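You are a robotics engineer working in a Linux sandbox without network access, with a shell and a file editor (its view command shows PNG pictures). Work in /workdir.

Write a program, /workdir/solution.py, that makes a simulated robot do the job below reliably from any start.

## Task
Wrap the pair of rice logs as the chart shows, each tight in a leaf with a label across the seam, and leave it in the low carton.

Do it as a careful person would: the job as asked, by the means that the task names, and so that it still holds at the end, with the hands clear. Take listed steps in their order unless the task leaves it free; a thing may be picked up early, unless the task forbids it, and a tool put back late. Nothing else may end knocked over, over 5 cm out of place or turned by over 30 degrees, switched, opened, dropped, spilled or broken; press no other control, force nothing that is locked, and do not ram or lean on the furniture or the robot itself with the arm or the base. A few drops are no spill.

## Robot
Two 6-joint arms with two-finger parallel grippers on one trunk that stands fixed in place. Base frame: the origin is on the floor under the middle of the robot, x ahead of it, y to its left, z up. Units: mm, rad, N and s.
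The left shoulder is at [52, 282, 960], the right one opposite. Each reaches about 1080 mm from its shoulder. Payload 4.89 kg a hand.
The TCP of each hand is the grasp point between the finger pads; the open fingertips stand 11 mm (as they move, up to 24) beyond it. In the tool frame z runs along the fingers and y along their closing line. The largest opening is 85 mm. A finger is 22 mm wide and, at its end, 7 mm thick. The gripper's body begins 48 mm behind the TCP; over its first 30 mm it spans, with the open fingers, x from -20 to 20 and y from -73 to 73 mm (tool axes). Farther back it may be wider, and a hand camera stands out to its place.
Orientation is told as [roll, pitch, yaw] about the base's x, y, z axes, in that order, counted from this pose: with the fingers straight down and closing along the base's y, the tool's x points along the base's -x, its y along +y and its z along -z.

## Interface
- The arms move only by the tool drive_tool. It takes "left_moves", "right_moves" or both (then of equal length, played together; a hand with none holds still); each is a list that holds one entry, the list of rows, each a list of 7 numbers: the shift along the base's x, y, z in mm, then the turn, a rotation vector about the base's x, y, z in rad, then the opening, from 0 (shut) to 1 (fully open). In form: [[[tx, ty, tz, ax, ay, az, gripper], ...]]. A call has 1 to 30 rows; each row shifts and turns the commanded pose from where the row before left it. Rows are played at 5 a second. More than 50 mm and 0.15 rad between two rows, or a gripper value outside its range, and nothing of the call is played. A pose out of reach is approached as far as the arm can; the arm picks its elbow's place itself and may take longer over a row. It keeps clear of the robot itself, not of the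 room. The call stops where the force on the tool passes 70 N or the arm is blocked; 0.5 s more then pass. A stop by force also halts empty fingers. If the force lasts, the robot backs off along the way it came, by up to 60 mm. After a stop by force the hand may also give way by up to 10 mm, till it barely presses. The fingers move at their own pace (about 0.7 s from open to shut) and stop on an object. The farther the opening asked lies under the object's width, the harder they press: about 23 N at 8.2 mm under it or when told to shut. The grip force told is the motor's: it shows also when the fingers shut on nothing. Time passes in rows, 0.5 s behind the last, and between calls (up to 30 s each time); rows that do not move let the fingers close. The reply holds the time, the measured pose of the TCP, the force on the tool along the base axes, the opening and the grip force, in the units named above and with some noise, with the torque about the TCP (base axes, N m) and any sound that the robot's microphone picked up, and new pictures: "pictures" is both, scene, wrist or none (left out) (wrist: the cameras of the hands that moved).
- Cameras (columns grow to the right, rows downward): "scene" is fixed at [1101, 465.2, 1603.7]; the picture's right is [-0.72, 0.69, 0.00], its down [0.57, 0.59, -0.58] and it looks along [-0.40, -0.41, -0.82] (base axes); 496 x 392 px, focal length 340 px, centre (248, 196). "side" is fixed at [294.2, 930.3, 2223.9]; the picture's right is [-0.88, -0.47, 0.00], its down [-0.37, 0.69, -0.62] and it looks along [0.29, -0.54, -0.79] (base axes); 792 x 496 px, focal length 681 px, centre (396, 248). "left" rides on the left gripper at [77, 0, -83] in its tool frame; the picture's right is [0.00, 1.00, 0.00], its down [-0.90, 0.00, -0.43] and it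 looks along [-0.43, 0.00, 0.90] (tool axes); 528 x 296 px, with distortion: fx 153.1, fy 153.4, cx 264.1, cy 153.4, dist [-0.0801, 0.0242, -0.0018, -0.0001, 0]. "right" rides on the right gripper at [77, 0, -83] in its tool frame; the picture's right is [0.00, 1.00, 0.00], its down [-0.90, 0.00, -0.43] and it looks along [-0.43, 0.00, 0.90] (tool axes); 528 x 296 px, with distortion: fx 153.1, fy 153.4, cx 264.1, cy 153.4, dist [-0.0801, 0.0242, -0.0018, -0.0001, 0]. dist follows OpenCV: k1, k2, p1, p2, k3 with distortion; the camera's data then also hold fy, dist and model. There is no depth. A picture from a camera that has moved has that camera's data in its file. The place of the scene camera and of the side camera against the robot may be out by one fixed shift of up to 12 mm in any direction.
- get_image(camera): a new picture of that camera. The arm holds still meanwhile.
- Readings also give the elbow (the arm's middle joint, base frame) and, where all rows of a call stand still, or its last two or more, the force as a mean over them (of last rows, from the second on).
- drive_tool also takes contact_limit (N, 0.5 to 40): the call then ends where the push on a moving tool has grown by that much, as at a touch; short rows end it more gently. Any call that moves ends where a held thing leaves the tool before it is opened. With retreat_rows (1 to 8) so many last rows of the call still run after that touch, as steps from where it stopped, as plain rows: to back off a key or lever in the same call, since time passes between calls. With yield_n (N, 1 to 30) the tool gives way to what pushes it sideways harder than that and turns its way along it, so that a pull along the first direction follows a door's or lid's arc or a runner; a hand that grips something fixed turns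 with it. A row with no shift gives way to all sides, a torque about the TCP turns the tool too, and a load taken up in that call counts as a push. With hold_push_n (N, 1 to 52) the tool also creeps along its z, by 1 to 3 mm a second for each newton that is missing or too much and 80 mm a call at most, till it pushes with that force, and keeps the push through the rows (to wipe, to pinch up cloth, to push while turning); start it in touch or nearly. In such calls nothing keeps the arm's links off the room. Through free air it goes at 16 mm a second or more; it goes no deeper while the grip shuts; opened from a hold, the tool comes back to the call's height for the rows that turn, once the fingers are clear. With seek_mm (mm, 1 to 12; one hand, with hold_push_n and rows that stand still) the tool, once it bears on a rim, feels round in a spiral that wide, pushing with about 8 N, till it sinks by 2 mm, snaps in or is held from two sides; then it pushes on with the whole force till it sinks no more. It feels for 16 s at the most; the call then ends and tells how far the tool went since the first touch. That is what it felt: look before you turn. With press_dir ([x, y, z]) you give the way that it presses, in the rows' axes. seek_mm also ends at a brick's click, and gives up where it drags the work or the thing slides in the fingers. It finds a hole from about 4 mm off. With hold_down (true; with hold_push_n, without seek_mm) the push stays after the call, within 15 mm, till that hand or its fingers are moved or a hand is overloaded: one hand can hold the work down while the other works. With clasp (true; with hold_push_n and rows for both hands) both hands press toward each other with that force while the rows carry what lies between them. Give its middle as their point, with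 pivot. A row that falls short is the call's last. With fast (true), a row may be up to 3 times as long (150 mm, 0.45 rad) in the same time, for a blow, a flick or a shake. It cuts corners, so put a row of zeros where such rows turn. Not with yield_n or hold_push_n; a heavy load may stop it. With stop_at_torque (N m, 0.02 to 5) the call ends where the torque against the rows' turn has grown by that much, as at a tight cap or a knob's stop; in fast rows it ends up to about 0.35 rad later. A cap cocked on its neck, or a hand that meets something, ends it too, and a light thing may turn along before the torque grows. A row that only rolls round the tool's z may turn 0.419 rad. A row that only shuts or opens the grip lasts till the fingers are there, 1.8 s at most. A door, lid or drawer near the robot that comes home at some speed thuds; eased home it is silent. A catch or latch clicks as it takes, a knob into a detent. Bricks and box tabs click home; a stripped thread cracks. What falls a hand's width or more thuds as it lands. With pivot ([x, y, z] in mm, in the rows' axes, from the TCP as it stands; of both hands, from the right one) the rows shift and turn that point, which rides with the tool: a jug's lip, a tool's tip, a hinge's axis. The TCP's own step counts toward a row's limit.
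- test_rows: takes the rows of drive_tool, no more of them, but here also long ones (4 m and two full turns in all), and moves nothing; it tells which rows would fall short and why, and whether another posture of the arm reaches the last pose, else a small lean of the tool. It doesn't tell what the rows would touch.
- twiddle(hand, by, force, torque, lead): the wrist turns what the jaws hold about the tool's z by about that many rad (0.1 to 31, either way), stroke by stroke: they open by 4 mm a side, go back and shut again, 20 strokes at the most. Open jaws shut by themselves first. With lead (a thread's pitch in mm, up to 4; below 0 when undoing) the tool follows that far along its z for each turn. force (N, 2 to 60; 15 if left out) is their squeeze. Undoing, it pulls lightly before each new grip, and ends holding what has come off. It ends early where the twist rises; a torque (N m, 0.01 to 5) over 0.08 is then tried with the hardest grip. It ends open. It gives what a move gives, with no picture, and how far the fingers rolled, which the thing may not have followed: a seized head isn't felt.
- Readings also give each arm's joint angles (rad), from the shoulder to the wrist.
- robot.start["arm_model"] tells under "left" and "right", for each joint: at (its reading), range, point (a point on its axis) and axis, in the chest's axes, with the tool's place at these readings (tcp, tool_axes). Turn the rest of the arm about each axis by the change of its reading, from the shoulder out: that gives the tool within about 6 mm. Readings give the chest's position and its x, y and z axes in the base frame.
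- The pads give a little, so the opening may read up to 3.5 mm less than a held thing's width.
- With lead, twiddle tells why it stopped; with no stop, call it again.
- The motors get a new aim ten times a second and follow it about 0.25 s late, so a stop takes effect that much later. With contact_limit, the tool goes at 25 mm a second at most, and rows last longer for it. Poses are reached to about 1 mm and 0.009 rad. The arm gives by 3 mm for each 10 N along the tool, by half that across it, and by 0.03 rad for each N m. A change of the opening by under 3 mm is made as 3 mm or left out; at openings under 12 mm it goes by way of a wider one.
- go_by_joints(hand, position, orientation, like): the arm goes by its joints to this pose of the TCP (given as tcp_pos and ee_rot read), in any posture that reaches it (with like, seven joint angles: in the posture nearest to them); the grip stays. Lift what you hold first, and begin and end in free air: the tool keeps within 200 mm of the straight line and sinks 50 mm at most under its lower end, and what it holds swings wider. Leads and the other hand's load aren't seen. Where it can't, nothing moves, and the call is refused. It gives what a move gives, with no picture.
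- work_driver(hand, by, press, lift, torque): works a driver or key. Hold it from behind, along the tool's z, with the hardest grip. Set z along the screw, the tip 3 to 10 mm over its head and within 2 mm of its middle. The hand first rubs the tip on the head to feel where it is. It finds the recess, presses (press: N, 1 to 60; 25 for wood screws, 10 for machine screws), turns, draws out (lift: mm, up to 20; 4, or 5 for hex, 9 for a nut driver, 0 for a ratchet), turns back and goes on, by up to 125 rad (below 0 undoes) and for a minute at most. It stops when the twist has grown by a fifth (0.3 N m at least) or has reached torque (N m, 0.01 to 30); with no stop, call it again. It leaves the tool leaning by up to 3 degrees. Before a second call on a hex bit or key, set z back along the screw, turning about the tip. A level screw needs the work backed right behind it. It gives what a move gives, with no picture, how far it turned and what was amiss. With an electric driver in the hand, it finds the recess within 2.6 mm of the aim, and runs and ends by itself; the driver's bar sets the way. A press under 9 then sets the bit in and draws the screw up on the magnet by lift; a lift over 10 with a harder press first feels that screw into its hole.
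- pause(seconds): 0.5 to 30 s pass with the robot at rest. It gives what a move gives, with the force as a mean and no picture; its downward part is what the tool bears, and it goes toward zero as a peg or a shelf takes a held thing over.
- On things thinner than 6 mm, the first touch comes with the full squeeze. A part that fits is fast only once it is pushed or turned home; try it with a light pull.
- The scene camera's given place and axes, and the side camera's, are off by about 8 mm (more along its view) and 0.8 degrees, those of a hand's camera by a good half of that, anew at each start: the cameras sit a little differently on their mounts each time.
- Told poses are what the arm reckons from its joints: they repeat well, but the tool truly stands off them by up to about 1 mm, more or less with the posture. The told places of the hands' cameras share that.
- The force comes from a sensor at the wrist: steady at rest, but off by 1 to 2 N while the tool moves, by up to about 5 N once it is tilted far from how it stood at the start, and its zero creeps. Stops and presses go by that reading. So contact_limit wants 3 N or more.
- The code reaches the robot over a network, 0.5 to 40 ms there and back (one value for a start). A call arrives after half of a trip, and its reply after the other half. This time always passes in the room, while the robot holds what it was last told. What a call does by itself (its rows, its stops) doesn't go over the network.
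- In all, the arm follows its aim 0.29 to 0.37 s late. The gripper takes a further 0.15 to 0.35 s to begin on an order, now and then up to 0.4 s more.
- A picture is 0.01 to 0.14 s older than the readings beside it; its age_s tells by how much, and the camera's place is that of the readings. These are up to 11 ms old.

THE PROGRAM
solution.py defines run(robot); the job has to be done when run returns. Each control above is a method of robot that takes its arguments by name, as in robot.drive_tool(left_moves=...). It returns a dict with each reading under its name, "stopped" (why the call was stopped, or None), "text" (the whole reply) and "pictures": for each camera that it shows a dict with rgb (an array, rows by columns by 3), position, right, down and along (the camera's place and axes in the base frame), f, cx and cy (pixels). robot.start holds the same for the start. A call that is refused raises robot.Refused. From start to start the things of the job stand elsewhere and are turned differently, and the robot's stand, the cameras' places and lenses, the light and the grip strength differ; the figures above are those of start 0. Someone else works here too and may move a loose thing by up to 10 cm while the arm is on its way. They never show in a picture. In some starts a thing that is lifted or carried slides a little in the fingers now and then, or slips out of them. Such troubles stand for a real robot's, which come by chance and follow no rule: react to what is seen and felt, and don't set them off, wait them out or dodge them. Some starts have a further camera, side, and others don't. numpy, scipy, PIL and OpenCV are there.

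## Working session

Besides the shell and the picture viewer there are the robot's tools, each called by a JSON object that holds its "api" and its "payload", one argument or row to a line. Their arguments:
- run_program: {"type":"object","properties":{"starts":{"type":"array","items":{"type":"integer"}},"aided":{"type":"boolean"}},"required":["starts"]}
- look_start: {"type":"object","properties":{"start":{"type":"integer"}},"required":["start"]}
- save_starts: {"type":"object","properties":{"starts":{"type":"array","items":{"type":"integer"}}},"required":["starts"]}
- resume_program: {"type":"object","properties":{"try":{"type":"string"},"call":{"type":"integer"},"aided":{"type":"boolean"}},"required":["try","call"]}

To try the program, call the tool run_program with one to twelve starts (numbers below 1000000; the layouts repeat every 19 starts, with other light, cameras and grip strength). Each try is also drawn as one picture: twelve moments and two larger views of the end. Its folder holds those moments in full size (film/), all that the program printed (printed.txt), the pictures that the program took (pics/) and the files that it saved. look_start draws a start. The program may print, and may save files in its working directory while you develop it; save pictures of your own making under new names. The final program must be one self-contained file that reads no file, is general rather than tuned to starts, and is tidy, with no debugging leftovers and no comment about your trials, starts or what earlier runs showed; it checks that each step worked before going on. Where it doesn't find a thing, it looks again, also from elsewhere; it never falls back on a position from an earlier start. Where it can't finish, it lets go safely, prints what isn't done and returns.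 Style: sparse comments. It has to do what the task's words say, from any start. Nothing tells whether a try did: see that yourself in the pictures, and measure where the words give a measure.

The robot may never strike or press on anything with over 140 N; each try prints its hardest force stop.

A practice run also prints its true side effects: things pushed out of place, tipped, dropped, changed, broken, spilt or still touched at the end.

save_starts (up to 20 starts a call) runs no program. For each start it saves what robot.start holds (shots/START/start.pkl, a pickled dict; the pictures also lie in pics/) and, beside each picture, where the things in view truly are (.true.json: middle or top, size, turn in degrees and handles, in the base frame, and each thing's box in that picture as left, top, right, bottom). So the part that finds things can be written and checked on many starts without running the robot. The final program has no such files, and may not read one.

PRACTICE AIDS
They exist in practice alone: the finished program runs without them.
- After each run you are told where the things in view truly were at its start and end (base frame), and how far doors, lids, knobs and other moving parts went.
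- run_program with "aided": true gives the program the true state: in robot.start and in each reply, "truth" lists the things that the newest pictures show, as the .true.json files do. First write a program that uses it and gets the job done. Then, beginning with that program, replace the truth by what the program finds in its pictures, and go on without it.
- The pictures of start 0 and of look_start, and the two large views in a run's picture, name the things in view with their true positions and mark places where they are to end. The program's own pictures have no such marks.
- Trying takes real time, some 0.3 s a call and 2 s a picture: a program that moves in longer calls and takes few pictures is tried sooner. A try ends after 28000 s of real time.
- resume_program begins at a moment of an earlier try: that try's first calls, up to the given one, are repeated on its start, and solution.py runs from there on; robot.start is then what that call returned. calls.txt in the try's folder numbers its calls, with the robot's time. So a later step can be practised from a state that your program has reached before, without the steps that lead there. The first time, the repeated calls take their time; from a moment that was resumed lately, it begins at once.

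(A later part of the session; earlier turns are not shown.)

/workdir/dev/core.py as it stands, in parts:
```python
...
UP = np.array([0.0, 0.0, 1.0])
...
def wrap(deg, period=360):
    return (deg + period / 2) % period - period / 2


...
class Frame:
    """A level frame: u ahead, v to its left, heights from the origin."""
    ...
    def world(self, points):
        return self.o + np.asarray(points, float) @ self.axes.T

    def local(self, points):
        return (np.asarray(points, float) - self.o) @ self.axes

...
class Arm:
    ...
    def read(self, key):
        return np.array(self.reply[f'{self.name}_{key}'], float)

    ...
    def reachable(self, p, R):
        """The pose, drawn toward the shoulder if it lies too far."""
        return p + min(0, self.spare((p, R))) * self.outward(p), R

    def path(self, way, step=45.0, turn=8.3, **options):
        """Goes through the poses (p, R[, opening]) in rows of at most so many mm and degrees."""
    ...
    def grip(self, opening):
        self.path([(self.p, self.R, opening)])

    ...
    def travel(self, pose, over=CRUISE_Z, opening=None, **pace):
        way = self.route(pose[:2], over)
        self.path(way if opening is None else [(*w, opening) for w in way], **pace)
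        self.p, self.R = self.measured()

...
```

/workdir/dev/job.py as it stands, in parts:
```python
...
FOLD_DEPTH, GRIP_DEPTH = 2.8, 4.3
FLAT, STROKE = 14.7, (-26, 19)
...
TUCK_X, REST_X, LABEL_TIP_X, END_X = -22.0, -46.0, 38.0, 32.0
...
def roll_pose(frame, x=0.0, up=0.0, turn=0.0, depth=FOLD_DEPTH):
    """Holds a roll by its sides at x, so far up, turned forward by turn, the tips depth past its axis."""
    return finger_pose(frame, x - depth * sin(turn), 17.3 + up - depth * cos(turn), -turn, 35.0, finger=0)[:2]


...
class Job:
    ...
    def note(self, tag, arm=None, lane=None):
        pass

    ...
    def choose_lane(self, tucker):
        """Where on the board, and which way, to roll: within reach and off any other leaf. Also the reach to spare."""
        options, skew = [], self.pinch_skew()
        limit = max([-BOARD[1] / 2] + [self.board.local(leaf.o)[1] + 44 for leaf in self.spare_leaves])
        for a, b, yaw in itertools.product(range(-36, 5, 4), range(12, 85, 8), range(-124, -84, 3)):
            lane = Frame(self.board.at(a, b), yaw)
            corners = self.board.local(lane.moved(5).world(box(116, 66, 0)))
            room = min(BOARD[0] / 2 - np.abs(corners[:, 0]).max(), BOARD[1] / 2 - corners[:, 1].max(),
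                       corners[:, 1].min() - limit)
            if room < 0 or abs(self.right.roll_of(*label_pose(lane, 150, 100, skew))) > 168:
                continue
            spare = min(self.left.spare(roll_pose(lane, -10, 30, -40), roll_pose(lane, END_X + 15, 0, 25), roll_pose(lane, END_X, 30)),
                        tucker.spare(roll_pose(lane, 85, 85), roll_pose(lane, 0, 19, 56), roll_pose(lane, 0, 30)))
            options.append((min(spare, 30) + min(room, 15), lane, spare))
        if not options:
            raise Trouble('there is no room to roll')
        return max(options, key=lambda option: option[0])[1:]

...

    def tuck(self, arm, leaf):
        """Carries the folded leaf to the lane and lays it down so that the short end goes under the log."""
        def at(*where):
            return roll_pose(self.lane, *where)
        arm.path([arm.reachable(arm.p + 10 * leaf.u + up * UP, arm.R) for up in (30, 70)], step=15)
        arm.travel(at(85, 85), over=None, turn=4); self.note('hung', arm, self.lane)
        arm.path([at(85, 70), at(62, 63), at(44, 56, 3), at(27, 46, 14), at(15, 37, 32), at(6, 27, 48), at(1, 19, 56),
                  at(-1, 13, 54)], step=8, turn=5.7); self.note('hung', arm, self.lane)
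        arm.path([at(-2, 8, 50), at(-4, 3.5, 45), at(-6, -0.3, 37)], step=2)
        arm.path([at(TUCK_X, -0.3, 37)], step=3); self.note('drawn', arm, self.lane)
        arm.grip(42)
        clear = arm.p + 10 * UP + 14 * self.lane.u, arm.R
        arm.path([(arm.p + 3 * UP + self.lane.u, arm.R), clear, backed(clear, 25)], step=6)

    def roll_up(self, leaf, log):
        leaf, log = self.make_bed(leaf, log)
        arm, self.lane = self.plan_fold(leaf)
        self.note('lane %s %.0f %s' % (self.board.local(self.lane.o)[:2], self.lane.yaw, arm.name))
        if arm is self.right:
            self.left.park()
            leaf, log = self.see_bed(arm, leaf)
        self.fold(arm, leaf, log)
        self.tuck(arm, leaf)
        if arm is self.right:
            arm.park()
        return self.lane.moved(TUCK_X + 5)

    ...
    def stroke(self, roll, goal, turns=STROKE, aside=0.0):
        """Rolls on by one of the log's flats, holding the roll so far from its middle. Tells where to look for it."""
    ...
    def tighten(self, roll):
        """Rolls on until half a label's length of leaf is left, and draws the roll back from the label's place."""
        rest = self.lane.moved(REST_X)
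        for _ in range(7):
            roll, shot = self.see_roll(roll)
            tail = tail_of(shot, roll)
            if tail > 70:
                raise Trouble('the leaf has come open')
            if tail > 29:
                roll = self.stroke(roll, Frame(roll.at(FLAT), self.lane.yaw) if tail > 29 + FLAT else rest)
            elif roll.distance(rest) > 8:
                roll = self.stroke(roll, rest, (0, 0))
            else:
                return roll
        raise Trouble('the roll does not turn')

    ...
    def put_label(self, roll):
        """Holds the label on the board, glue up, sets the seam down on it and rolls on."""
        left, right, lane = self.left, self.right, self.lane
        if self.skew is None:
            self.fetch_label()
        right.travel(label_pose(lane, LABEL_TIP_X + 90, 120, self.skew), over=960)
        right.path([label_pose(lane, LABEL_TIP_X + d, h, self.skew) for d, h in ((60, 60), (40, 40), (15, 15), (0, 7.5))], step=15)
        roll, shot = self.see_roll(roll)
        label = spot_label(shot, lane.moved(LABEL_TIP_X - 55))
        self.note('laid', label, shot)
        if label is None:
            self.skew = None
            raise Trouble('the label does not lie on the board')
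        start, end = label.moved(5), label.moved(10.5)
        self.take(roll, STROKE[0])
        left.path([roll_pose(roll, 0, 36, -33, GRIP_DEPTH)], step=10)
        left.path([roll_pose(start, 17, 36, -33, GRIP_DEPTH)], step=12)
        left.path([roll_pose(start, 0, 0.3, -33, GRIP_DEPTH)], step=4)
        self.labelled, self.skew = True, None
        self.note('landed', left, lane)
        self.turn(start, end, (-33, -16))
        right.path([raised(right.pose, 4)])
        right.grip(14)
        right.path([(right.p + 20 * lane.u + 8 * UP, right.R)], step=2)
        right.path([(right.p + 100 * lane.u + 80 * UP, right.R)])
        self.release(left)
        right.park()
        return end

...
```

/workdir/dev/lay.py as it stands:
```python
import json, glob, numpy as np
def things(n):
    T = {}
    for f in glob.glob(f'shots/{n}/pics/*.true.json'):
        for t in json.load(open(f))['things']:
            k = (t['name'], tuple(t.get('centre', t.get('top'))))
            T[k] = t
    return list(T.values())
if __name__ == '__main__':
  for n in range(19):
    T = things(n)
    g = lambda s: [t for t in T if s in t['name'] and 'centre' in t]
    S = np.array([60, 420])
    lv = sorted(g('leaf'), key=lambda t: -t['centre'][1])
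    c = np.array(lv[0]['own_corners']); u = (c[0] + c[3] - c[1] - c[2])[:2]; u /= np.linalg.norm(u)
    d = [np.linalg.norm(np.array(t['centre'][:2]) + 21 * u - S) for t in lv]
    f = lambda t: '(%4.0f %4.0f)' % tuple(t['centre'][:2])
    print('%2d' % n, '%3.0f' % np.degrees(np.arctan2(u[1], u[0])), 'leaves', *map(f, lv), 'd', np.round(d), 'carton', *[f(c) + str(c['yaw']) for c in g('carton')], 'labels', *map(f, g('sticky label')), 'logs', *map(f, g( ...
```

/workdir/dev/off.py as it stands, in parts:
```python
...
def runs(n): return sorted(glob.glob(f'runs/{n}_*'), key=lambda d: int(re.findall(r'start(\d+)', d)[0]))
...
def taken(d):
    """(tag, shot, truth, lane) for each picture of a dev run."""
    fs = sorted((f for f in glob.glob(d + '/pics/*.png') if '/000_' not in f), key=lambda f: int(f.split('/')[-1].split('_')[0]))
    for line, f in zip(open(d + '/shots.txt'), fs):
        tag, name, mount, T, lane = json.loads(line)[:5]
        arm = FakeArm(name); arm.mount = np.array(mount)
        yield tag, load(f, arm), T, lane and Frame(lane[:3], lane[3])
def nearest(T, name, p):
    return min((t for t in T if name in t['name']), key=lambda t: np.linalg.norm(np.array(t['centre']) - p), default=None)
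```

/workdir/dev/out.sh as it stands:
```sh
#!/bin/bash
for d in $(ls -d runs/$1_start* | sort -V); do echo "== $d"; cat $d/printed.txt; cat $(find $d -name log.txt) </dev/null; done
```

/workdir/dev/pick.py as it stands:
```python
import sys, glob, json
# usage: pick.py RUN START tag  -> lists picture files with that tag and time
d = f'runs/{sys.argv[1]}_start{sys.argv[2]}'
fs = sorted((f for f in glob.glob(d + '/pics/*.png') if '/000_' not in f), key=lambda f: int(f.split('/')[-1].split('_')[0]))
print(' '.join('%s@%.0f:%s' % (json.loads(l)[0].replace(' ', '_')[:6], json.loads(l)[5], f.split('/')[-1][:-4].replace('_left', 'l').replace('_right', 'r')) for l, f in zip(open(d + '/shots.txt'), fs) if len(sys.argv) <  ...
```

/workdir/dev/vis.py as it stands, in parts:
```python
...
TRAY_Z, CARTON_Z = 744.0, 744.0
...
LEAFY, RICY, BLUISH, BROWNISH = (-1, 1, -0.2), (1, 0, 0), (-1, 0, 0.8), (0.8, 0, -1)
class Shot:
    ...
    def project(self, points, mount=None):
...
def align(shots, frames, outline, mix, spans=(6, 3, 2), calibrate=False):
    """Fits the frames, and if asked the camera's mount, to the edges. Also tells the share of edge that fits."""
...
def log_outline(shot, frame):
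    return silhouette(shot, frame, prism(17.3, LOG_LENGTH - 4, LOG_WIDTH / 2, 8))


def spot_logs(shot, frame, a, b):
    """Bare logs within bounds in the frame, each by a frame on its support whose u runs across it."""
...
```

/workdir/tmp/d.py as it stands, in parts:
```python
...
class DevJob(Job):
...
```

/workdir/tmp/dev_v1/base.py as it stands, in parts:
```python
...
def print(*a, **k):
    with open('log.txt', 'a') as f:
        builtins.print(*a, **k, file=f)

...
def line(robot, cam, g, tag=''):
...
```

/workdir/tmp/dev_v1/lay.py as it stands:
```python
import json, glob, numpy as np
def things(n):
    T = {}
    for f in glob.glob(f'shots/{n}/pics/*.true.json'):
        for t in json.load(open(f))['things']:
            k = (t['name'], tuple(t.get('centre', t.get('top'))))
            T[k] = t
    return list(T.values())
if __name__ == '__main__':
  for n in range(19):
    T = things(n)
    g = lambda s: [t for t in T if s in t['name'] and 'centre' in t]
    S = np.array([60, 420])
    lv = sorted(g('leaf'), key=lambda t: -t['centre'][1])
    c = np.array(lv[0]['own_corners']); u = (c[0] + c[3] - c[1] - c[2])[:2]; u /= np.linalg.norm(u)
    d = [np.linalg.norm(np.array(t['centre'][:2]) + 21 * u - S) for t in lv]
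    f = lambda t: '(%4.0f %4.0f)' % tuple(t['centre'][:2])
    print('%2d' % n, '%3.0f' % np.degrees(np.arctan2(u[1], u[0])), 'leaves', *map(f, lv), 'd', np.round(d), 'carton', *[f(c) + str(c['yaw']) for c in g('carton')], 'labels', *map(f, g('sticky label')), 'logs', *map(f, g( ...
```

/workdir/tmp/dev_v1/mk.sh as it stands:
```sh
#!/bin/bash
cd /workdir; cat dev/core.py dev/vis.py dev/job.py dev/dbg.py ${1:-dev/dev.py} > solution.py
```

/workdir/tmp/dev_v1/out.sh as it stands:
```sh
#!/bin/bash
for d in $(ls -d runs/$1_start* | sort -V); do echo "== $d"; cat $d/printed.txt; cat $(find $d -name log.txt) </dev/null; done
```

View /workdir/tmp/m.png

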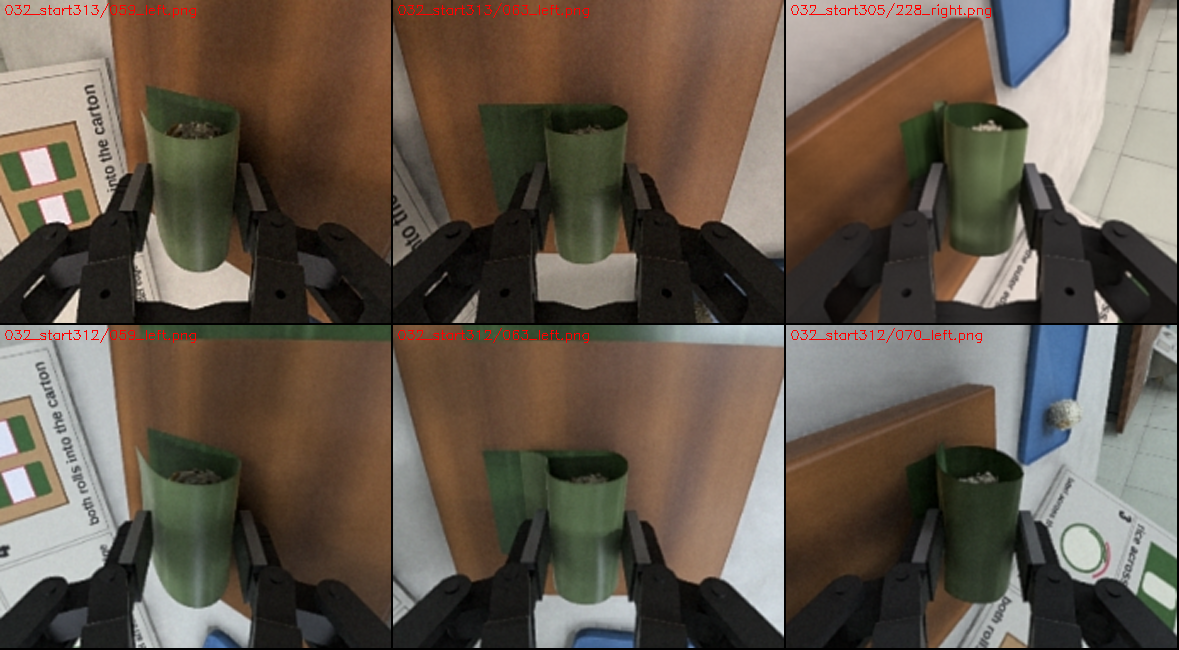

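```bash
cd /workdir; python3 - <<'E'
p='dev/job.py'; s=open(p).read()
def rep(a,b):
    global s
    assert s.count(a)==1,(s.count(a),a)
    s=s.replace(a,b)
a=s.index("    def tuck(self, arm, leaf):"); b=s.index("        arm.grip(42)\n")
s=s[:a]+'''    def lift_fold(self, arm, leaf):
        arm.path([arm.reachable(arm.p + 10 * leaf.u + up * UP, arm.R) for up in (30, 70)], step=15)
        arm.travel(roll_pose(self.lane, 85, 85), over=None, turn=4); self.note('hung', arm, self.lane)

    def tuck(self, arm):
        """Lays the folded leaf down in the lane so that the long end trails ahead and the short end goes under the log."""
        def at(*where):
            return roll_pose(self.lane, *where)
        arm.path([at(85, 70), at(62, 63), at(44, 56, 3), at(27, 47, 16), at(15, 39, 38), at(7, 31, 56), at(2, 23, 65),
                  at(1, 14, 62)], step=8, turn=5.7); self.note('hung', arm, self.lane)
        arm.path([at(0, 8, 54), at(-3, 3.5, 46), at(-6, -0.3, 37)], step=2)
        arm.path([at(TUCK_X, -0.3, 37)], step=3); self.note('drawn', arm, self.lane)
'''+s[b:]
rep("        self.tuck(arm, leaf)\n","        self.lift_fold(arm, leaf)\n        self.tuck(arm)\n")
rep("roll_pose(lane, 0, 19, 56)","roll_pose(lane, 2, 23, 65)")
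rep("""            if tail > 29:
                roll = self.stroke(roll, Frame(roll.at(FLAT), self.lane.yaw) if tail > 29 + FLAT else rest)""","""            if tail > 27:
                roll = self.stroke(roll, Frame(roll.at(FLAT), self.lane.yaw) if tail > 27 + FLAT else rest)""")
rep("""        left.path([roll_pose(roll, 0, 36, -33, GRIP_DEPTH)], step=10)
        left.path([roll_pose(start, 17, 36, -33, GRIP_DEPTH)], step=12)
        left.path([roll_pose(start, 0, 0.3, -33, GRIP_DEPTH)], step=4)
""","""        left.path([roll_pose(roll, 0, 50, -33, GRIP_DEPTH), roll_pose(start, 19, 50, -33, GRIP_DEPTH)], step=12)
        left.path([roll_pose(start, d, h, -33, GRIP_DEPTH) for d, h in ((18, 36), (0, 0.3))], step=4)
""")
open(p,'w').write(s)
E
cat > dev/res.py <<'E'
# usage: res.py RUN START t body.py : builds a resume script with the job's state at time t
import sys, json, subprocess
d = f'runs/{sys.argv[1]}_start{sys.argv[2]}'; t = float(sys.argv[3])
S = [json.loads(l) for l in open(d + '/shots.txt')]; S0 = [s for s in S if s[5] <= t + 0.01]
mounts = {s[1]: s[2] for s in S}
calls = [l.split() for l in open(d + '/calls.txt')]
print('call', [c for c in calls if float(c[1]) <= t + 0.01][-1])
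lane = [s[4] for s in S if s[5] >= t - 0.01 and s[4]][0]
head = f'''
def run(robot):
    job = DevJob(robot); job.lane = g = Frame({lane[:3]}, {lane[3]}); left, right = job.left, job.right
    left.mount, right.mount = np.array({mounts['left']}), np.array({mounts['right']})
    for arm in (left, right):
        if arm.holding: arm.opening = 33.3
'''
open('tmp/d.py', 'w').write(open('dev/dev.py').read() + head + ''.join('    ' + l for l in open(sys.argv[4])))
subprocess.run(['dev/mk.sh', 'tmp/d.py'])
E
cat > tmp/b.py <<'E'
job.tuck(right); job.note('hung', right, g)
E
python3 dev/res.py 032 305 328.5 tmp/b.py; grep -E '^22[3-8] ' runs/032_start305/calls.txt
```

```text
call ['191', '327.7', 's', 'get_image']
223 374.2 s drive_tool
224 375.3 s drive_tool
225 379.1 s drive_tool
226 379.1 s get_image
227 383.5 s drive_tool
228 383.5 s get_image
```

{"api": "resume_program", "payload": {
  "try": "032_start305",
  "call": 190,
  "aided": true
}}

```text
start 305: the program ran to its end; ended at 342 s after 8 calls; force stops 0; side effects: none; picture: runs/033_start305/film.png
truly, at the start (base frame, mm): low carton top [727.0, -326.0, 744.0], turned -90.0 degrees; long banana leaf middle [846.0, -6.0, 765.0], its own corners [[932.0, 20.0, 765.0], [768.0, 38.0, 765.0], [760.0, -32.0, 765.0], [924.0, -50.0, 765.0]], 100% lying open; long banana leaf middle [833.0, -125.0, 765.0], its own corners [[919.0, -100.0, 765.0], [755.0, -82.0, 765.0], [747.0, -151.0, 765.0], [911.0, -169.0, 765.0]], 100% lying open; sticky rice log middle [768.0, 198.0, 760.0], turned -8.0 degrees; sticky rice log middle [837.0, 188.0, 760.0], turned -8.0 degrees; sticky label middle [908.0, -401.0, 834.0], its own corners [[887.0, -412.0, 858.0], [913.0, -424.0, 858.0], [928.0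, -390.0, 809.0], [903.0, -378.0, 809.0]], 70% lying open; sticky label middle [957.0, -423.0, 834.0], its own corners [[936.0, -435.0, 858.0], [961.0, -447.0, 858.0], [977.0, -413.0, 809.0], [952.0, -401.0, 809.0]], 69% lying open; low carton middle [727.0, -326.0, 760.0], turned -90.0 degrees; small blue tray middle [803.0, 193.0, 745.0], turned -98.0 degrees; label holder middle [961.0, -350.0, 791.0], turned -25.0 degrees
truly, at the end (base frame, mm): low carton top [727.0, -326.0, 744.0], turned -90.0 degrees; long banana leaf middle [727.0, -355.0, 763.0], its own corners [[766.0, -352.0, 782.0], [760.0, -360.0, 746.0], [690.0, -362.0, 748.0], [696.0, -350.0, 782.0]], 27% lying open; long banana leaf middle [851.0, 15.0, 778.0], its own corners [[871.0, -25.0, 765.0], [885.0, 14.0, 767.0], [821.0, 41.0, 766.0], [808.0, 5.0, 766.0]], 35% lying open; sticky rice log middle [727.0, -351.0, 762.0], turned -89.0 degrees; sticky rice log middle [850.0, 17.0, 783.0], turned -115.0 degrees; sticky label middle [727.0, -351.0, 772.0], its own corners [[742.0, -332.0, 760.0], [714.0, -333.0, 759.0], [712.0, -370.0, 762.0], [740.0, -370.0, 761.0]], 67% lying open; sticky label middle [957.0, -423.0, 834.0], its own corners [[936.0, -435.0, 858.0], [961.0, -447.0, 858.0], [977.0, -413.0, 809.0], [952.0, -401.0, 809.0]], 69% lying open; wrapping board middle [867.0, -69.0, 752.0], turned -96.0 degrees; small blue tray middle [803.0, 193.0, 745.0], turned -98.0 degrees; low carton middle [727.0, -326.0, 760.0], turned -90.0 degrees; wrapping chart middle [1187.0, -59.0, 873.0], turned -94.0 degrees; label holder middle [961.0, -350.0, 791.0], turned -25.0 degrees
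```

```bash
cd /workdir; dev/out.sh 033 | cut -c1-150; python3 - <<'E'
import json
T=[json.loads(l) for l in open('runs/032_start308/trace.txt')]
for t in T:
    if 45<t[2]<135 and t[1][0] in ('feel','grip','lay_log','let_go') or t[-1] and t[2]<135: print(t[1][:2], t[2], t[3], t[4], t[6], t[7], t[8], (t[9] or '')[:60])
for l in open('runs/032_start308/shots.txt'):
    s=json.loads(l)
    if 30<s[5]<150 and s[1]=='left': print(s[0], s[5], [(t['centre'], t.get('yaw'), t['foot_top_z']) for t in s[3] if 'log' in t['name']])
E
```

```text
== runs/033_start305
hung t333 Fz-1 w36.4 g12 | in(-13/-9 h2 b-2) out(13/12 h0 b2) top 50 log(2 -1 h31) box 47
drawn t338 Fz4 w35.3 g9 | in(-29/-27 h1 b-1) out(13/12 h0 b2) top 37 log(-21 0 h18) box 45
hung t342 Fz-0 w42.5 g0 | in(-28/-26 h2 b-2) out(13/12 h0 b2) top 38 log(-16 -0 h18) box 47
['feel', 'lay_log'] 52.9 [825.4, 238.3, 769.0] [-0.6, -0.4, 0.7] [0.3, 0.0, 0.5] 72.5 0.0 
['grip', 'clamp'] 55.2 [825.4, 238.3, 769.0] [-0.5, -0.3, 0.2] [0.1, 0.4, -0.2] 54.5 0.3 stopped in row 1 (left hand): the held thing left the tool; 
['grip', 'let_go'] 56.0 [599.1, -434.9, 980.8] [0.5, 0.2, 0.0] [-0.3, -0.3, -1.0] 85.2 0.0 
['grip', 'let_go'] 57.2 [824.9, 238.0, 769.2] [0.0, 0.0, 0.0] [-0.1, 0.3, 0.3] 65.2 0.0 
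['let_go', 'make_roll'] 58.3 [824.9, 238.0, 799.2] [-0.2, 0.2, 0.0] [0.0, -0.1, -0.8] 65.2 0.0 
['let_go', 'make_roll'] 59.3 [824.9, 238.0, 849.2] [-0.3, -0.1, 0.3] [0.2, 0.1, -0.2] 65.2 0.1 
['feel', 'lay_log'] 67.4 [825.1, 240.1, 769.0] [-0.3, 0.3, 0.4] [0.3, -0.1, 0.2] 72.0 0.1 
['grip', 'clamp'] 68.7 [825.1, 240.1, 769.0] [-0.3, 0.3, 0.6] [0.4, -0.6, 0.5] 54.5 1.5 
['grip', 'let_go'] 69.5 [599.1, -434.9, 980.8] [0.6, 0.3, 0.0] [-0.5, 0.5, -1.1] 85.2 0.0 
['grip', 'let_go'] 70.7 [825.1, 240.1, 769.0] [-0.3, 0.3, 0.6] [0.2, -0.1, 0.2] 64.5 0.1 
['let_go', 'make_roll'] 71.8 [825.1, 240.1, 799.0] [0.0, 0.4, 0.6] [-0.3, -0.1, -0.6] 64.5 0.1 
['let_go', 'make_roll'] 72.8 [825.1, 240.1, 849.0] [-0.1, 0.4, 0.3] [0.2, 0.1, -0.3] 64.5 0.0 
['feel', 'lay_log'] 80.9 [824.6, 243.1, 769.0] [-0.0, -0.4, -0.4] [-0.1, 0.0, 0.5] 72.5 0.1 
['grip', 'clamp'] 82.3 [824.6, 243.1, 769.0] [-0.1, -0.3, -0.2] [-0.2, 0.2, 0.7] 54.8 0.7 
['grip', 'let_go'] 83.2 [599.1, -434.9, 980.8] [0.6, 0.3, 0.0] [-0.5, -0.1, -0.7] 85.2 0.0 
['grip', 'let_go'] 84.4 [824.6, 243.1, 769.0] [-0.1, -0.3, -0.2] [-0.5, 0.0, 0.2] 64.5 0.0 
['let_go', 'make_roll'] 85.5 [824.6, 243.1, 799.0] [0.2, -0.1, -0.4] [0.4, 0.1, -0.8] 64.5 0.1 
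['let_go', 'make_roll'] 86.6 [824.6, 243.1, 849.0] [0.7, -0.1, -1.0] [0.4, -0.1, -0.8] 64.5 0.1 
['feel', 'lay_log'] 94.7 [823.3, 244.7, 769.0] [0.2, -0.3, 0.2] [0.3, -0.2, 0.1] 72.5 0.1 
['grip', 'clamp'] 95.9 [823.3, 244.7, 769.0] [0.2, -0.3, 0.4] [0.6, -0.3, 0.6] 54.8 1.0 
['grip', 'let_go'] 96.7 [599.1, -434.9, 980.8] [0.6, 0.2, -0.1] [-0.5, 0.3, -1.4] 85.2 0.2 
['grip', 'let_go'] 98.0 [823.3, 244.7, 769.0] [0.2, -0.3, 0.4] [0.7, 0.0, 0.3] 64.5 0.1 
['let_go', 'make_roll'] 99.0 [823.3, 244.7, 799.0] [0.3, -0.4, 0.3] [-0.2, -0.1, -0.5] 64.5 0.0 
['let_go', 'make_roll'] 100.1 [823.3, 244.7, 849.0] [0.7, -0.7, -0.3] [0.3, -0.2, -0.8] 64.5 0.0 
['feel', 'lay_log'] 108.2 [823.1, 247.5, 769.0] [-0.5, 0.2, 0.2] [-0.1, 0.0, 0.2] 72.5 0.0 
['grip', 'clamp'] 109.4 [823.1, 247.5, 769.0] [-0.5, 0.2, 0.5] [0.2, -0.4, 0.9] 54.8 2.2 
['lay_log', 'make_bed'] 110.3 [823.1, 247.5, 781.0] [-0.6, 0.5, 0.0] [0.3, 0.1, -1.4] 54.8 0.4 
['lay_log', 'make_bed'] 113.2 [834.4, 39.1, 798.7] [-0.4, -0.0, -0.1] [0.3, -0.2, -0.1] 54.8 1.2 
['feel', 'lay_log'] 114.2 [834.4, 39.1, 790.7] [-0.5, 0.3, 0.2] [0.2, 0.1, 0.0] 54.8 0.9 
['grip', 'lay_log'] 115.5 [834.4, 39.1, 790.7] [0.2, -0.0, 0.4] [0.2, -0.3, 0.2] 70.5 0.1 
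['lay_log', 'make_bed'] 117.3 [834.4, 39.1, 850.7] [0.3, -0.1, 0.2] [0.2, -0.2, -0.5] 85.2 0.0 
log 46.8 [([825.0, 235.0, 760.0], 5.0, [744.0, 777.0]), ([895.0, 241.0, 760.0], 5.0, [744.0, 777.0])]
log 49.1 [([825.0, 235.0, 760.0], 5.0, [744.0, 777.0]), ([895.0, 241.0, 760.0], 5.0, [744.0, 777.0])]
log 61.4 [([824.0, 238.0, 760.0], 6.0, [744.0, 777.0]), ([895.0, 242.0, 760.0], 5.0, [744.0, 777.0])]
log 63.6 [([824.0, 238.0, 760.0], 6.0, [744.0, 777.0]), ([895.0, 242.0, 760.0], 5.0, [744.0, 777.0])]
log 74.9 [([824.0, 240.0, 760.0], 7.0, [744.0, 777.0]), ([895.0, 242.0, 760.0], 5.0, [744.0, 777.0])]
log 77.1 [([824.0, 240.0, 760.0], 7.0, [744.0, 777.0]), ([895.0, 242.0, 760.0], 5.0, [744.0, 777.0])]
log 88.6 [([823.0, 242.0, 760.0], 9.0, [744.0, 777.0]), ([894.0, 242.0, 760.0], 5.0, [744.0, 777.0])]
log 90.9 [([823.0, 242.0, 760.0], 9.0, [744.0, 777.0]), ([894.0, 242.0, 760.0], 5.0, [744.0, 777.0])]
log 102.1 [([822.0, 244.0, 760.0], 10.0, [744.0, 777.0]), ([894.0, 242.0, 760.0], 5.0, [744.0, 777.0])]
log 104.4 [([822.0, 244.0, 760.0], 10.0, [744.0, 777.0]), ([894.0, 242.0, 760.0], 5.0, [744.0, 777.0])]
leaf with its log 118.3 [([832.0, 39.0, 782.0], -11.0, [765.0, 798.0]), ([894.0, 243.0, 760.0], 5.0, [744.0, 777.0])]
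dbg 132.9 [([832.0, 39.0, 782.0], -11.0, [765.0, 798.0]), ([894.0, 243.0, 760.0], 5.0, [744.0, 777.0])]
dbg 137.6 [([833.0, 39.0, 782.0], -10.0, [765.0, 799.0]), ([894.0, 243.0, 760.0], 5.0, [744.0, 777.0])]
dbg 145.8 [([777.0, -26.0, 868.0], -111.0, [852.0, 885.0]), ([894.0, 243.0, 760.0], 5.0, [744.0, 777.0])]
```

```bash
cd /workdir; grep -h "^log t" runs/032_*/log.txt runs/02[0-7]_*/log.txt | awk '{printf "%s/%s ", $4, $5}'; echo; grep -h "^take t" runs/032_*/log.txt | awk '{print $5}' | sort | uniq -c | sort -k2.2n | awk '{printf "%s:%s ", $2, $1}'; echo; python3 - <<'E'
import json,glob,sys
sys.path.insert(0,'dev')
from lay import things
print([ (n, t.get('size')) for n in range(0,19,3) for t in things(n) if 'log' in t['name'] and 'centre' in t][:8])
print([t for t in things(0) if 'log' in t['name']][0])
for d in sorted(glob.glob('runs/032_*')):
    T=[json.loads(l) for l in open(d+'/trace.txt')]
    for i,t in enumerate(T):
        if t[-1] and 'left the tool' in t[-1] and t[2]>100: print(d[-3:], t[1][:2], t[2], 'before', T[i-1][6:9], 'at', t[6:9], t[-1][:18])
E
```

```text
w56.5/g5 w56.5/g6 w56.0/g5 w56.0/g4 w55.5/g5 w56.1/g5 w56.0/g5 w56.0/g6 w54.8/g2 w56.0/g5 w56.7/g4 w56.4/g4 w56.4/g4 w56.4/g5 w56.4/g6 w56.4/g6 w56.3/g4 w56.3/g4 w56.0/g6 w56.0/g6 w56.2/g5 w56.1/g6 w56.1/g6 w55.9/g7 w56.5/g5 w56.5/g5 w56.2/g5 w56.1/g6 w56.4/g6 w55.9/g6 w55.9/g7 w55.9/g6 w56.2/g5 w56.4/g8 w56.0/g5 w56.1/g6 w56.4/g5 w56.5/g5 w56.0/g5 w56.1/g6 w55.9/g7 w55.9/g7 
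g21:1 g3:1 g4:1 g20:2 g17:3 g13:5 g18:5 g5:5 g6:8 g7:8 g16:9 g15:10 g9:12 g12:13 g11:14 g10:15 g14:15 g8:28 
[(0, [33.0, 58.0, 33.0]), (0, [33.0, 58.0, 33.0]), (3, [33.0, 58.0, 33.0]), (3, [33.0, 58.0, 33.0]), (6, [33.0, 58.0, 33.0]), (6, [33.0, 58.0, 33.0]), (9, [33.0, 58.0, 33.0]), (9, [33.0, 58.0, 33.0])]
{'name': 'sticky rice log', 'centre': [785.0, 368.0, 760.0], 'size': [33.0, 58.0, 33.0], 'yaw': 2.0, 'tilt': 0, 'foot_top_z': [744.0, 777.0], 'box': [297, 160, 320, 174]}
309 ['turn', 'stroke'] 221.9 before [[-0.8, 0.3, 0.1], 37.2, 8.4] at [[-0.2, -2.2, 2.4], 36.3, 7.4] stopped in row 7 (
309 ['grip', 'clamp'] 466.9 before [[-1.7, 0.4, -1.7], 46.5, 0.1] at [[-1.3, -1.2, 1.6], 37.5, 8.1] stopped in row 1 (
310 ['turn', 'stroke'] 221.5 before [[0.5, -0.4, 1.3], 37.3, 10.3] at [[0.5, -1.0, 1.1], 37.0, 6.8] stopped in row 4 (
310 ['turn', 'stroke'] 232.7 before [[-0.2, -0.9, 0.4], 37.6, 10.3] at [[-0.1, -1.1, 0.7], 37.6, 8.7] stopped in row 3 (
311 ['grip', 'clamp'] 471.6 before [[-0.7, 0.3, -1.4], 46.0, 0.2] at [[-0.6, -0.3, 1.9], 36.8, 8.2] stopped in row 1 (
312 ['turn', 'stroke'] 450.2 before [[-0.2, -0.5, 1.5], 37.6, 12.0] at [[-0.2, -1.1, 1.6], 36.7, 9.0] stopped in row 7 (
```

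```bash
cd /workdir; cat > tmp/t6.py <<'E'
exec(open('dev/off.py').read())
for d in runs('032'):
    out = []
    for tag, shot, T, lane in taken(d):
        if tag != 'log' or shot.position[2] > 1000: continue
        t = nearest(T, 'log', shot.position + shot.axes[:, 2] * 170)
        if not t or t['centre'][2] > 770: continue
        true = Frame((*t['centre'][:2], TRAY_Z), t['yaw'])
        found = min(spot_logs(shot, true, (-130, 130), (-130, 130)), key=true.distance, default=None)
        (f,), fit = align([shot], [found], log_outline, RICY, (5, 3))
        out.append('%s %.0f>%s %.0f f%.2f g%.1f' % (true.local(found.o)[:2].round(), wrap(found.yaw - true.yaw, 180), true.local(f.o)[:2].round(), wrap(f.yaw - true.yaw, 180), fit, align.grow))
        if d[-3:] == '308' and len(out) == 1:
            im = (np.clip(shot.rgb, 0, 1.2) * 200).astype(np.uint8)[..., ::-1].copy(); im = cv2.resize(im, None, fx=4, fy=4, interpolation=cv2.INTER_CUBIC)
            for fr, c in ((true, (0, 255, 0)), (f, (0, 0, 255))):
                for p, q in log_outline(shot, fr):
                    a, b = ((shot.project(fr.world([p, q])) + .5) * 4).astype(int); cv2.line(im, tuple(a), tuple(b), c, 1)
            cv2.imwrite('tmp/m.png', im[100:800, 700:1400])
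    print(d[-3:], ' | '.join(out[:3]))
E
python3 tmp/t6.py
```

```text
304 [-1.  2.] 3>[0. 2.] 1 f0.72 g-0.7 | [-0.  1.] 4>[-0.  2.] 2 f0.70 g-0.7
305 [0. 2.] 2>[1. 2.] 1 f0.72 g-0.6 | [1. 2.] 2>[1. 2.] -0 f0.69 g-0.5
306 [0. 2.] 5>[0. 2.] 1 f0.72 g-0.9 | [1. 3.] 9>[1. 2.] 1 f0.69 g-0.7
307 [-1.  1.] 3>[-1.  2.] 2 f0.69 g-0.9 | [-0.  2.] 3>[-0.  2.] 2 f0.73 g-0.9
308 [1. 4.] 2>[1. 3.] 1 f0.73 g-0.7 | [1. 3.] 4>[2. 3.] 3 f0.57 g-1.8 | [1. 3.] 4>[1. 3.] 3 f0.59 g-1.6
309 [0. 2.] 3>[-0.  2.] 1 f0.69 g-0.7 | [0. 2.] 3>[0. 1.] 2 f0.72 g-0.6
310 [1. 3.] 2>[1. 2.] 1 f0.76 g-0.8 | [0. 2.] 2>[0. 3.] 1 f0.72 g-0.7
311 [0. 2.] 2>[0. 2.] 1 f0.68 g-0.6 | [0. 3.] 0>[0. 3.] 1 f0.68 g-0.8
312 [0. 3.] 2>[0. 2.] 1 f0.72 g-0.8 | [1. 2.] 8>[1. 2.] 1 f0.73 g-0.8
313 [1. 1.] 2>[0. 2.] 1 f0.76 g-0.8 | [0. 1.] 3>[0. 1.] 1 f0.69 g-0.9
```

View /workdir/tmp/m.png

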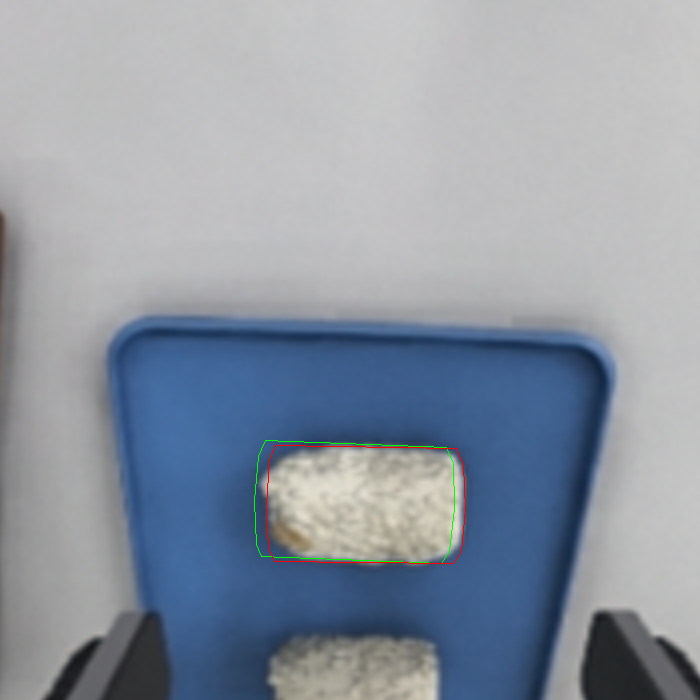

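```bash
cd /workdir; tail -42 runs/032_start309/log.txt | head -14 | sed -E 's/  +/ /g' | cut -c1-230; python3 dev/pick.py 032 309 470 540; python3 - <<'E'
import json
T=[json.loads(l) for l in open('runs/032_start309/trace.txt')]
for t in T:
    if 478<t[2]<535 and t[1][0]!='travel': print(t[0][0], t[1][:2], t[2], t[3], t[4], t[6], t[7], t[8], (t[9] or '')[:20])
E
```

```text
roll [33.2 0.8] yaw -0.6 tail 18 turn -105 fit 0.77 0.73 | in(50/48 h28 b-3) out(13/13 h16 b5) top 38 log(33 1 h18) box 47 label(40/40 h0 b0)(29/30 h36 b0)
take t454 Fz2 w37.2 g8
roll [34.8 0.2] yaw -1.0 tail 18 turn -45 fit 0.77 0.74 | in(51/51 h10 b-2) out(22/21 h32 b4) top 37 log(35 0 h17) box 35 label(24/24 h2 b-0)(47/48 h32 b-1)
A stroke failed: stopped in row 1 (left hand): the held thing left the tool; the commanded pose is now the measured one
roll [36.8 0.7] yaw -0.7 tail 19 turn 0 fit 0.77 0.80 | in(52/52 h10 b-3) out(26/24 h34 b3) top 37 log(36 1 h18) box 38 label(24/24 h3 b-1)(50/50 h31 b-1)
carry right 0
take t483 Fz0 w36.9 g7
aim [-0.4 -0.2 0. ] 0.75
packed [-5. -0.4 0. ] -60.0 | in(10/13 h14 b-3) out(-22/-20 h30 b1) top 37 in(64/68 h2 b-2) out(56/55 h38 b4) top 39 log(-5 -1 h18) box 35 log(54 1 h17) box 47 label(-13/-12 h0 b-2)(5/4 h34 b-2) label(35/37 h12 b-1)(73/72 h22 b-2)
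Trying again: the label is not up
trouble |
roll [333.6 69.3] yaw -50.7 tail 12 turn 147 fit 0.67 0.36 |
carry right 0
Trying again: stopped in row 7 (right hand): the force on the tool changed by as much as was asked; the commanded pose now lies on the row's line, as far along as the tool got
roll@471:319l roll@478:322r aim@487:329r packed@496:335r dbg@475:336l roll@505:343l roll@509:346l roll@517:349r dbg@514:352l roll@531:359l roll@534:361l dbg@539:368l
r ['feel', 'carry'] 482.1 [815.9, -5.6, 800.5] [0.0, -0.3, -0.4] [0.4, -0.2, -0.1] 48.3 0.1 
r ['grip', 'clamp'] 483.3 [815.9, -5.6, 800.5] [-0.1, -0.1, -0.3] [0.9, 0.2, 0.2] 36.9 7.0 
r ['carry', 'pack'] 484.2 [815.9, -5.6, 812.5] [-0.4, -0.3, -0.4] [-0.4, 0.1, -1.2] 36.9 6.7 
r ['feel', 'carry'] 490.7 [734.3, -287.9, 779.5] [-0.7, -0.2, 0.1] [0.1, 0.2, -0.4] 36.9 6.8 
r ['grip', 'carry'] 492.3 [734.3, -287.9, 779.5] [-0.7, -0.2, 0.1] [0.3, 0.1, -0.1] 43.5 0.1 
r ['carry', 'pack'] 493.8 [734.3, -287.9, 849.5] [-0.7, 0.2, -0.0] [0.2, 0.4, -0.9] 43.5 0.1 
r ['grip', 'let_go'] 496.5 [726.4, -311.1, 851.3] [0.0, 0.0, 0.0] [0.2, 0.4, -0.1] 85.2 0.1 
r ['let_go', 'make_roll'] 497.7 [726.4, -311.0, 881.3] [-0.4, -0.4, 0.9] [0.3, 0.2, -0.4] 85.2 0.1 
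r ['let_go', 'make_roll'] 498.8 [726.4, -311.0, 931.3] [0.0, -0.1, 0.7] [0.0, 0.0, -0.4] 85.2 0.1 
l ['grip', 'let_go'] 499.6 [599.2, 435.2, 980.4] [0.1, -0.6, -0.1] [0.2, -1.1, -0.3] 85.2 0.0 
r ['feel', 'carry'] 520.4 [759.1, -293.0, 779.5] [1.0, -0.3, 20.1] [0.6, -0.8, 2.7] 48.3 0.5 stopped in row 7 (ri
r ['grip', 'let_go'] 521.9 [760.1, -293.3, 799.6] [-0.4, 0.7, -0.9] [0.1, 0.2, 0.0] 58.5 0.0 
r ['let_go', 'make_roll'] 523.0 [759.9, -293.2, 829.6] [-0.6, 0.4, -0.9] [0.1, -0.4, -1.0] 58.5 0.1 
r ['let_go', 'make_roll'] 524.0 [759.9, -293.2, 879.6] [-0.5, 0.5, -0.7] [0.0, 0.0, -0.1] 58.5 0.1 
l ['grip', 'let_go'] 524.9 [599.1, 434.3, 979.8] [0.0, 0.0, 0.0] [-0.1, -0.9, -0.4] 85.2 0.0 
```

```bash
cd /workdir; python3 - <<'E'
import json, glob, collections
for d in sorted(glob.glob('runs/032_*')):
    T=[json.loads(l) for l in open(d+'/trace.txt')]
    out=[]
    for t in T:
        if t[-1] and 'left the tool' not in t[-1] and not (d[-3:]=='309' and t[2]>500): out.append('%s@%.0f %s F%s' % (t[1][1], t[2], t[4], t[6]))
    print(d[-3:], *out)
E
grep -B3 -A2 "A stroke" runs/032_start313/log.txt | sed -E 's/  +/ /g' | cut -c1-200; python3 dev/pick.py 032 313 205 240
```

```text
304
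305
306
307 lay_log@62 [0.2, 0.1, 1.0] F[-0.5, 0.0, 1.1]
308 carry@312 [0.2, 0.1, 0.8] F[-1.1, 0.1, -0.6] carry@547 [0.6, -0.1, 0.6] F[-1.1, -0.3, 0.2]
309
310
311 carry@525 [0.4, 0.7, 0.4] F[-0.5, 1.0, 0.5]
312
313 take@226 [0.9, 4.0, 9.1] F[-0.6, -0.4, 2.4] carry@245 [1.0, -0.3, 0.4] F[-0.4, 0.5, 1.8]
roll [28.8 -0.5] yaw -0.2 tail 17 turn -117 fit 0.77 0.84 | in(33/32 h35 b-1) out(8/12 h4 b1) top 37 log(29 1 h17) box 47 label(35/36 h0 b0)(20/21 h35 b-0)
take t216 Fz0 w37.6 g17
roll [37.8 0.8] yaw 0.7 tail 19 turn -45 fit 0.77 0.76 | in(56/55 h23 b-1) out(19/19 h27 b2) top 38 log(39 1 h18) box 40 label(28/28 h3 b1)(51/51 h34 b-1)
A stroke failed: stopped in row 8 (left hand): the force on the tool changed by as much as was asked; the commanded pose now lies on the row's line, as far along as the tool got
roll [52.4 0.2] yaw -1.0 tail 90 turn 0 fit 0.77 0.63 | in(67/68 h12 b-1) out(40/40 h36 b2) top 38 log(51 1 h17) box 47 label(32/33 h12 b0)(69/69 h24 b-0)
carry left 0
roll@211:152l roll@222:161l roll@231:168l
```

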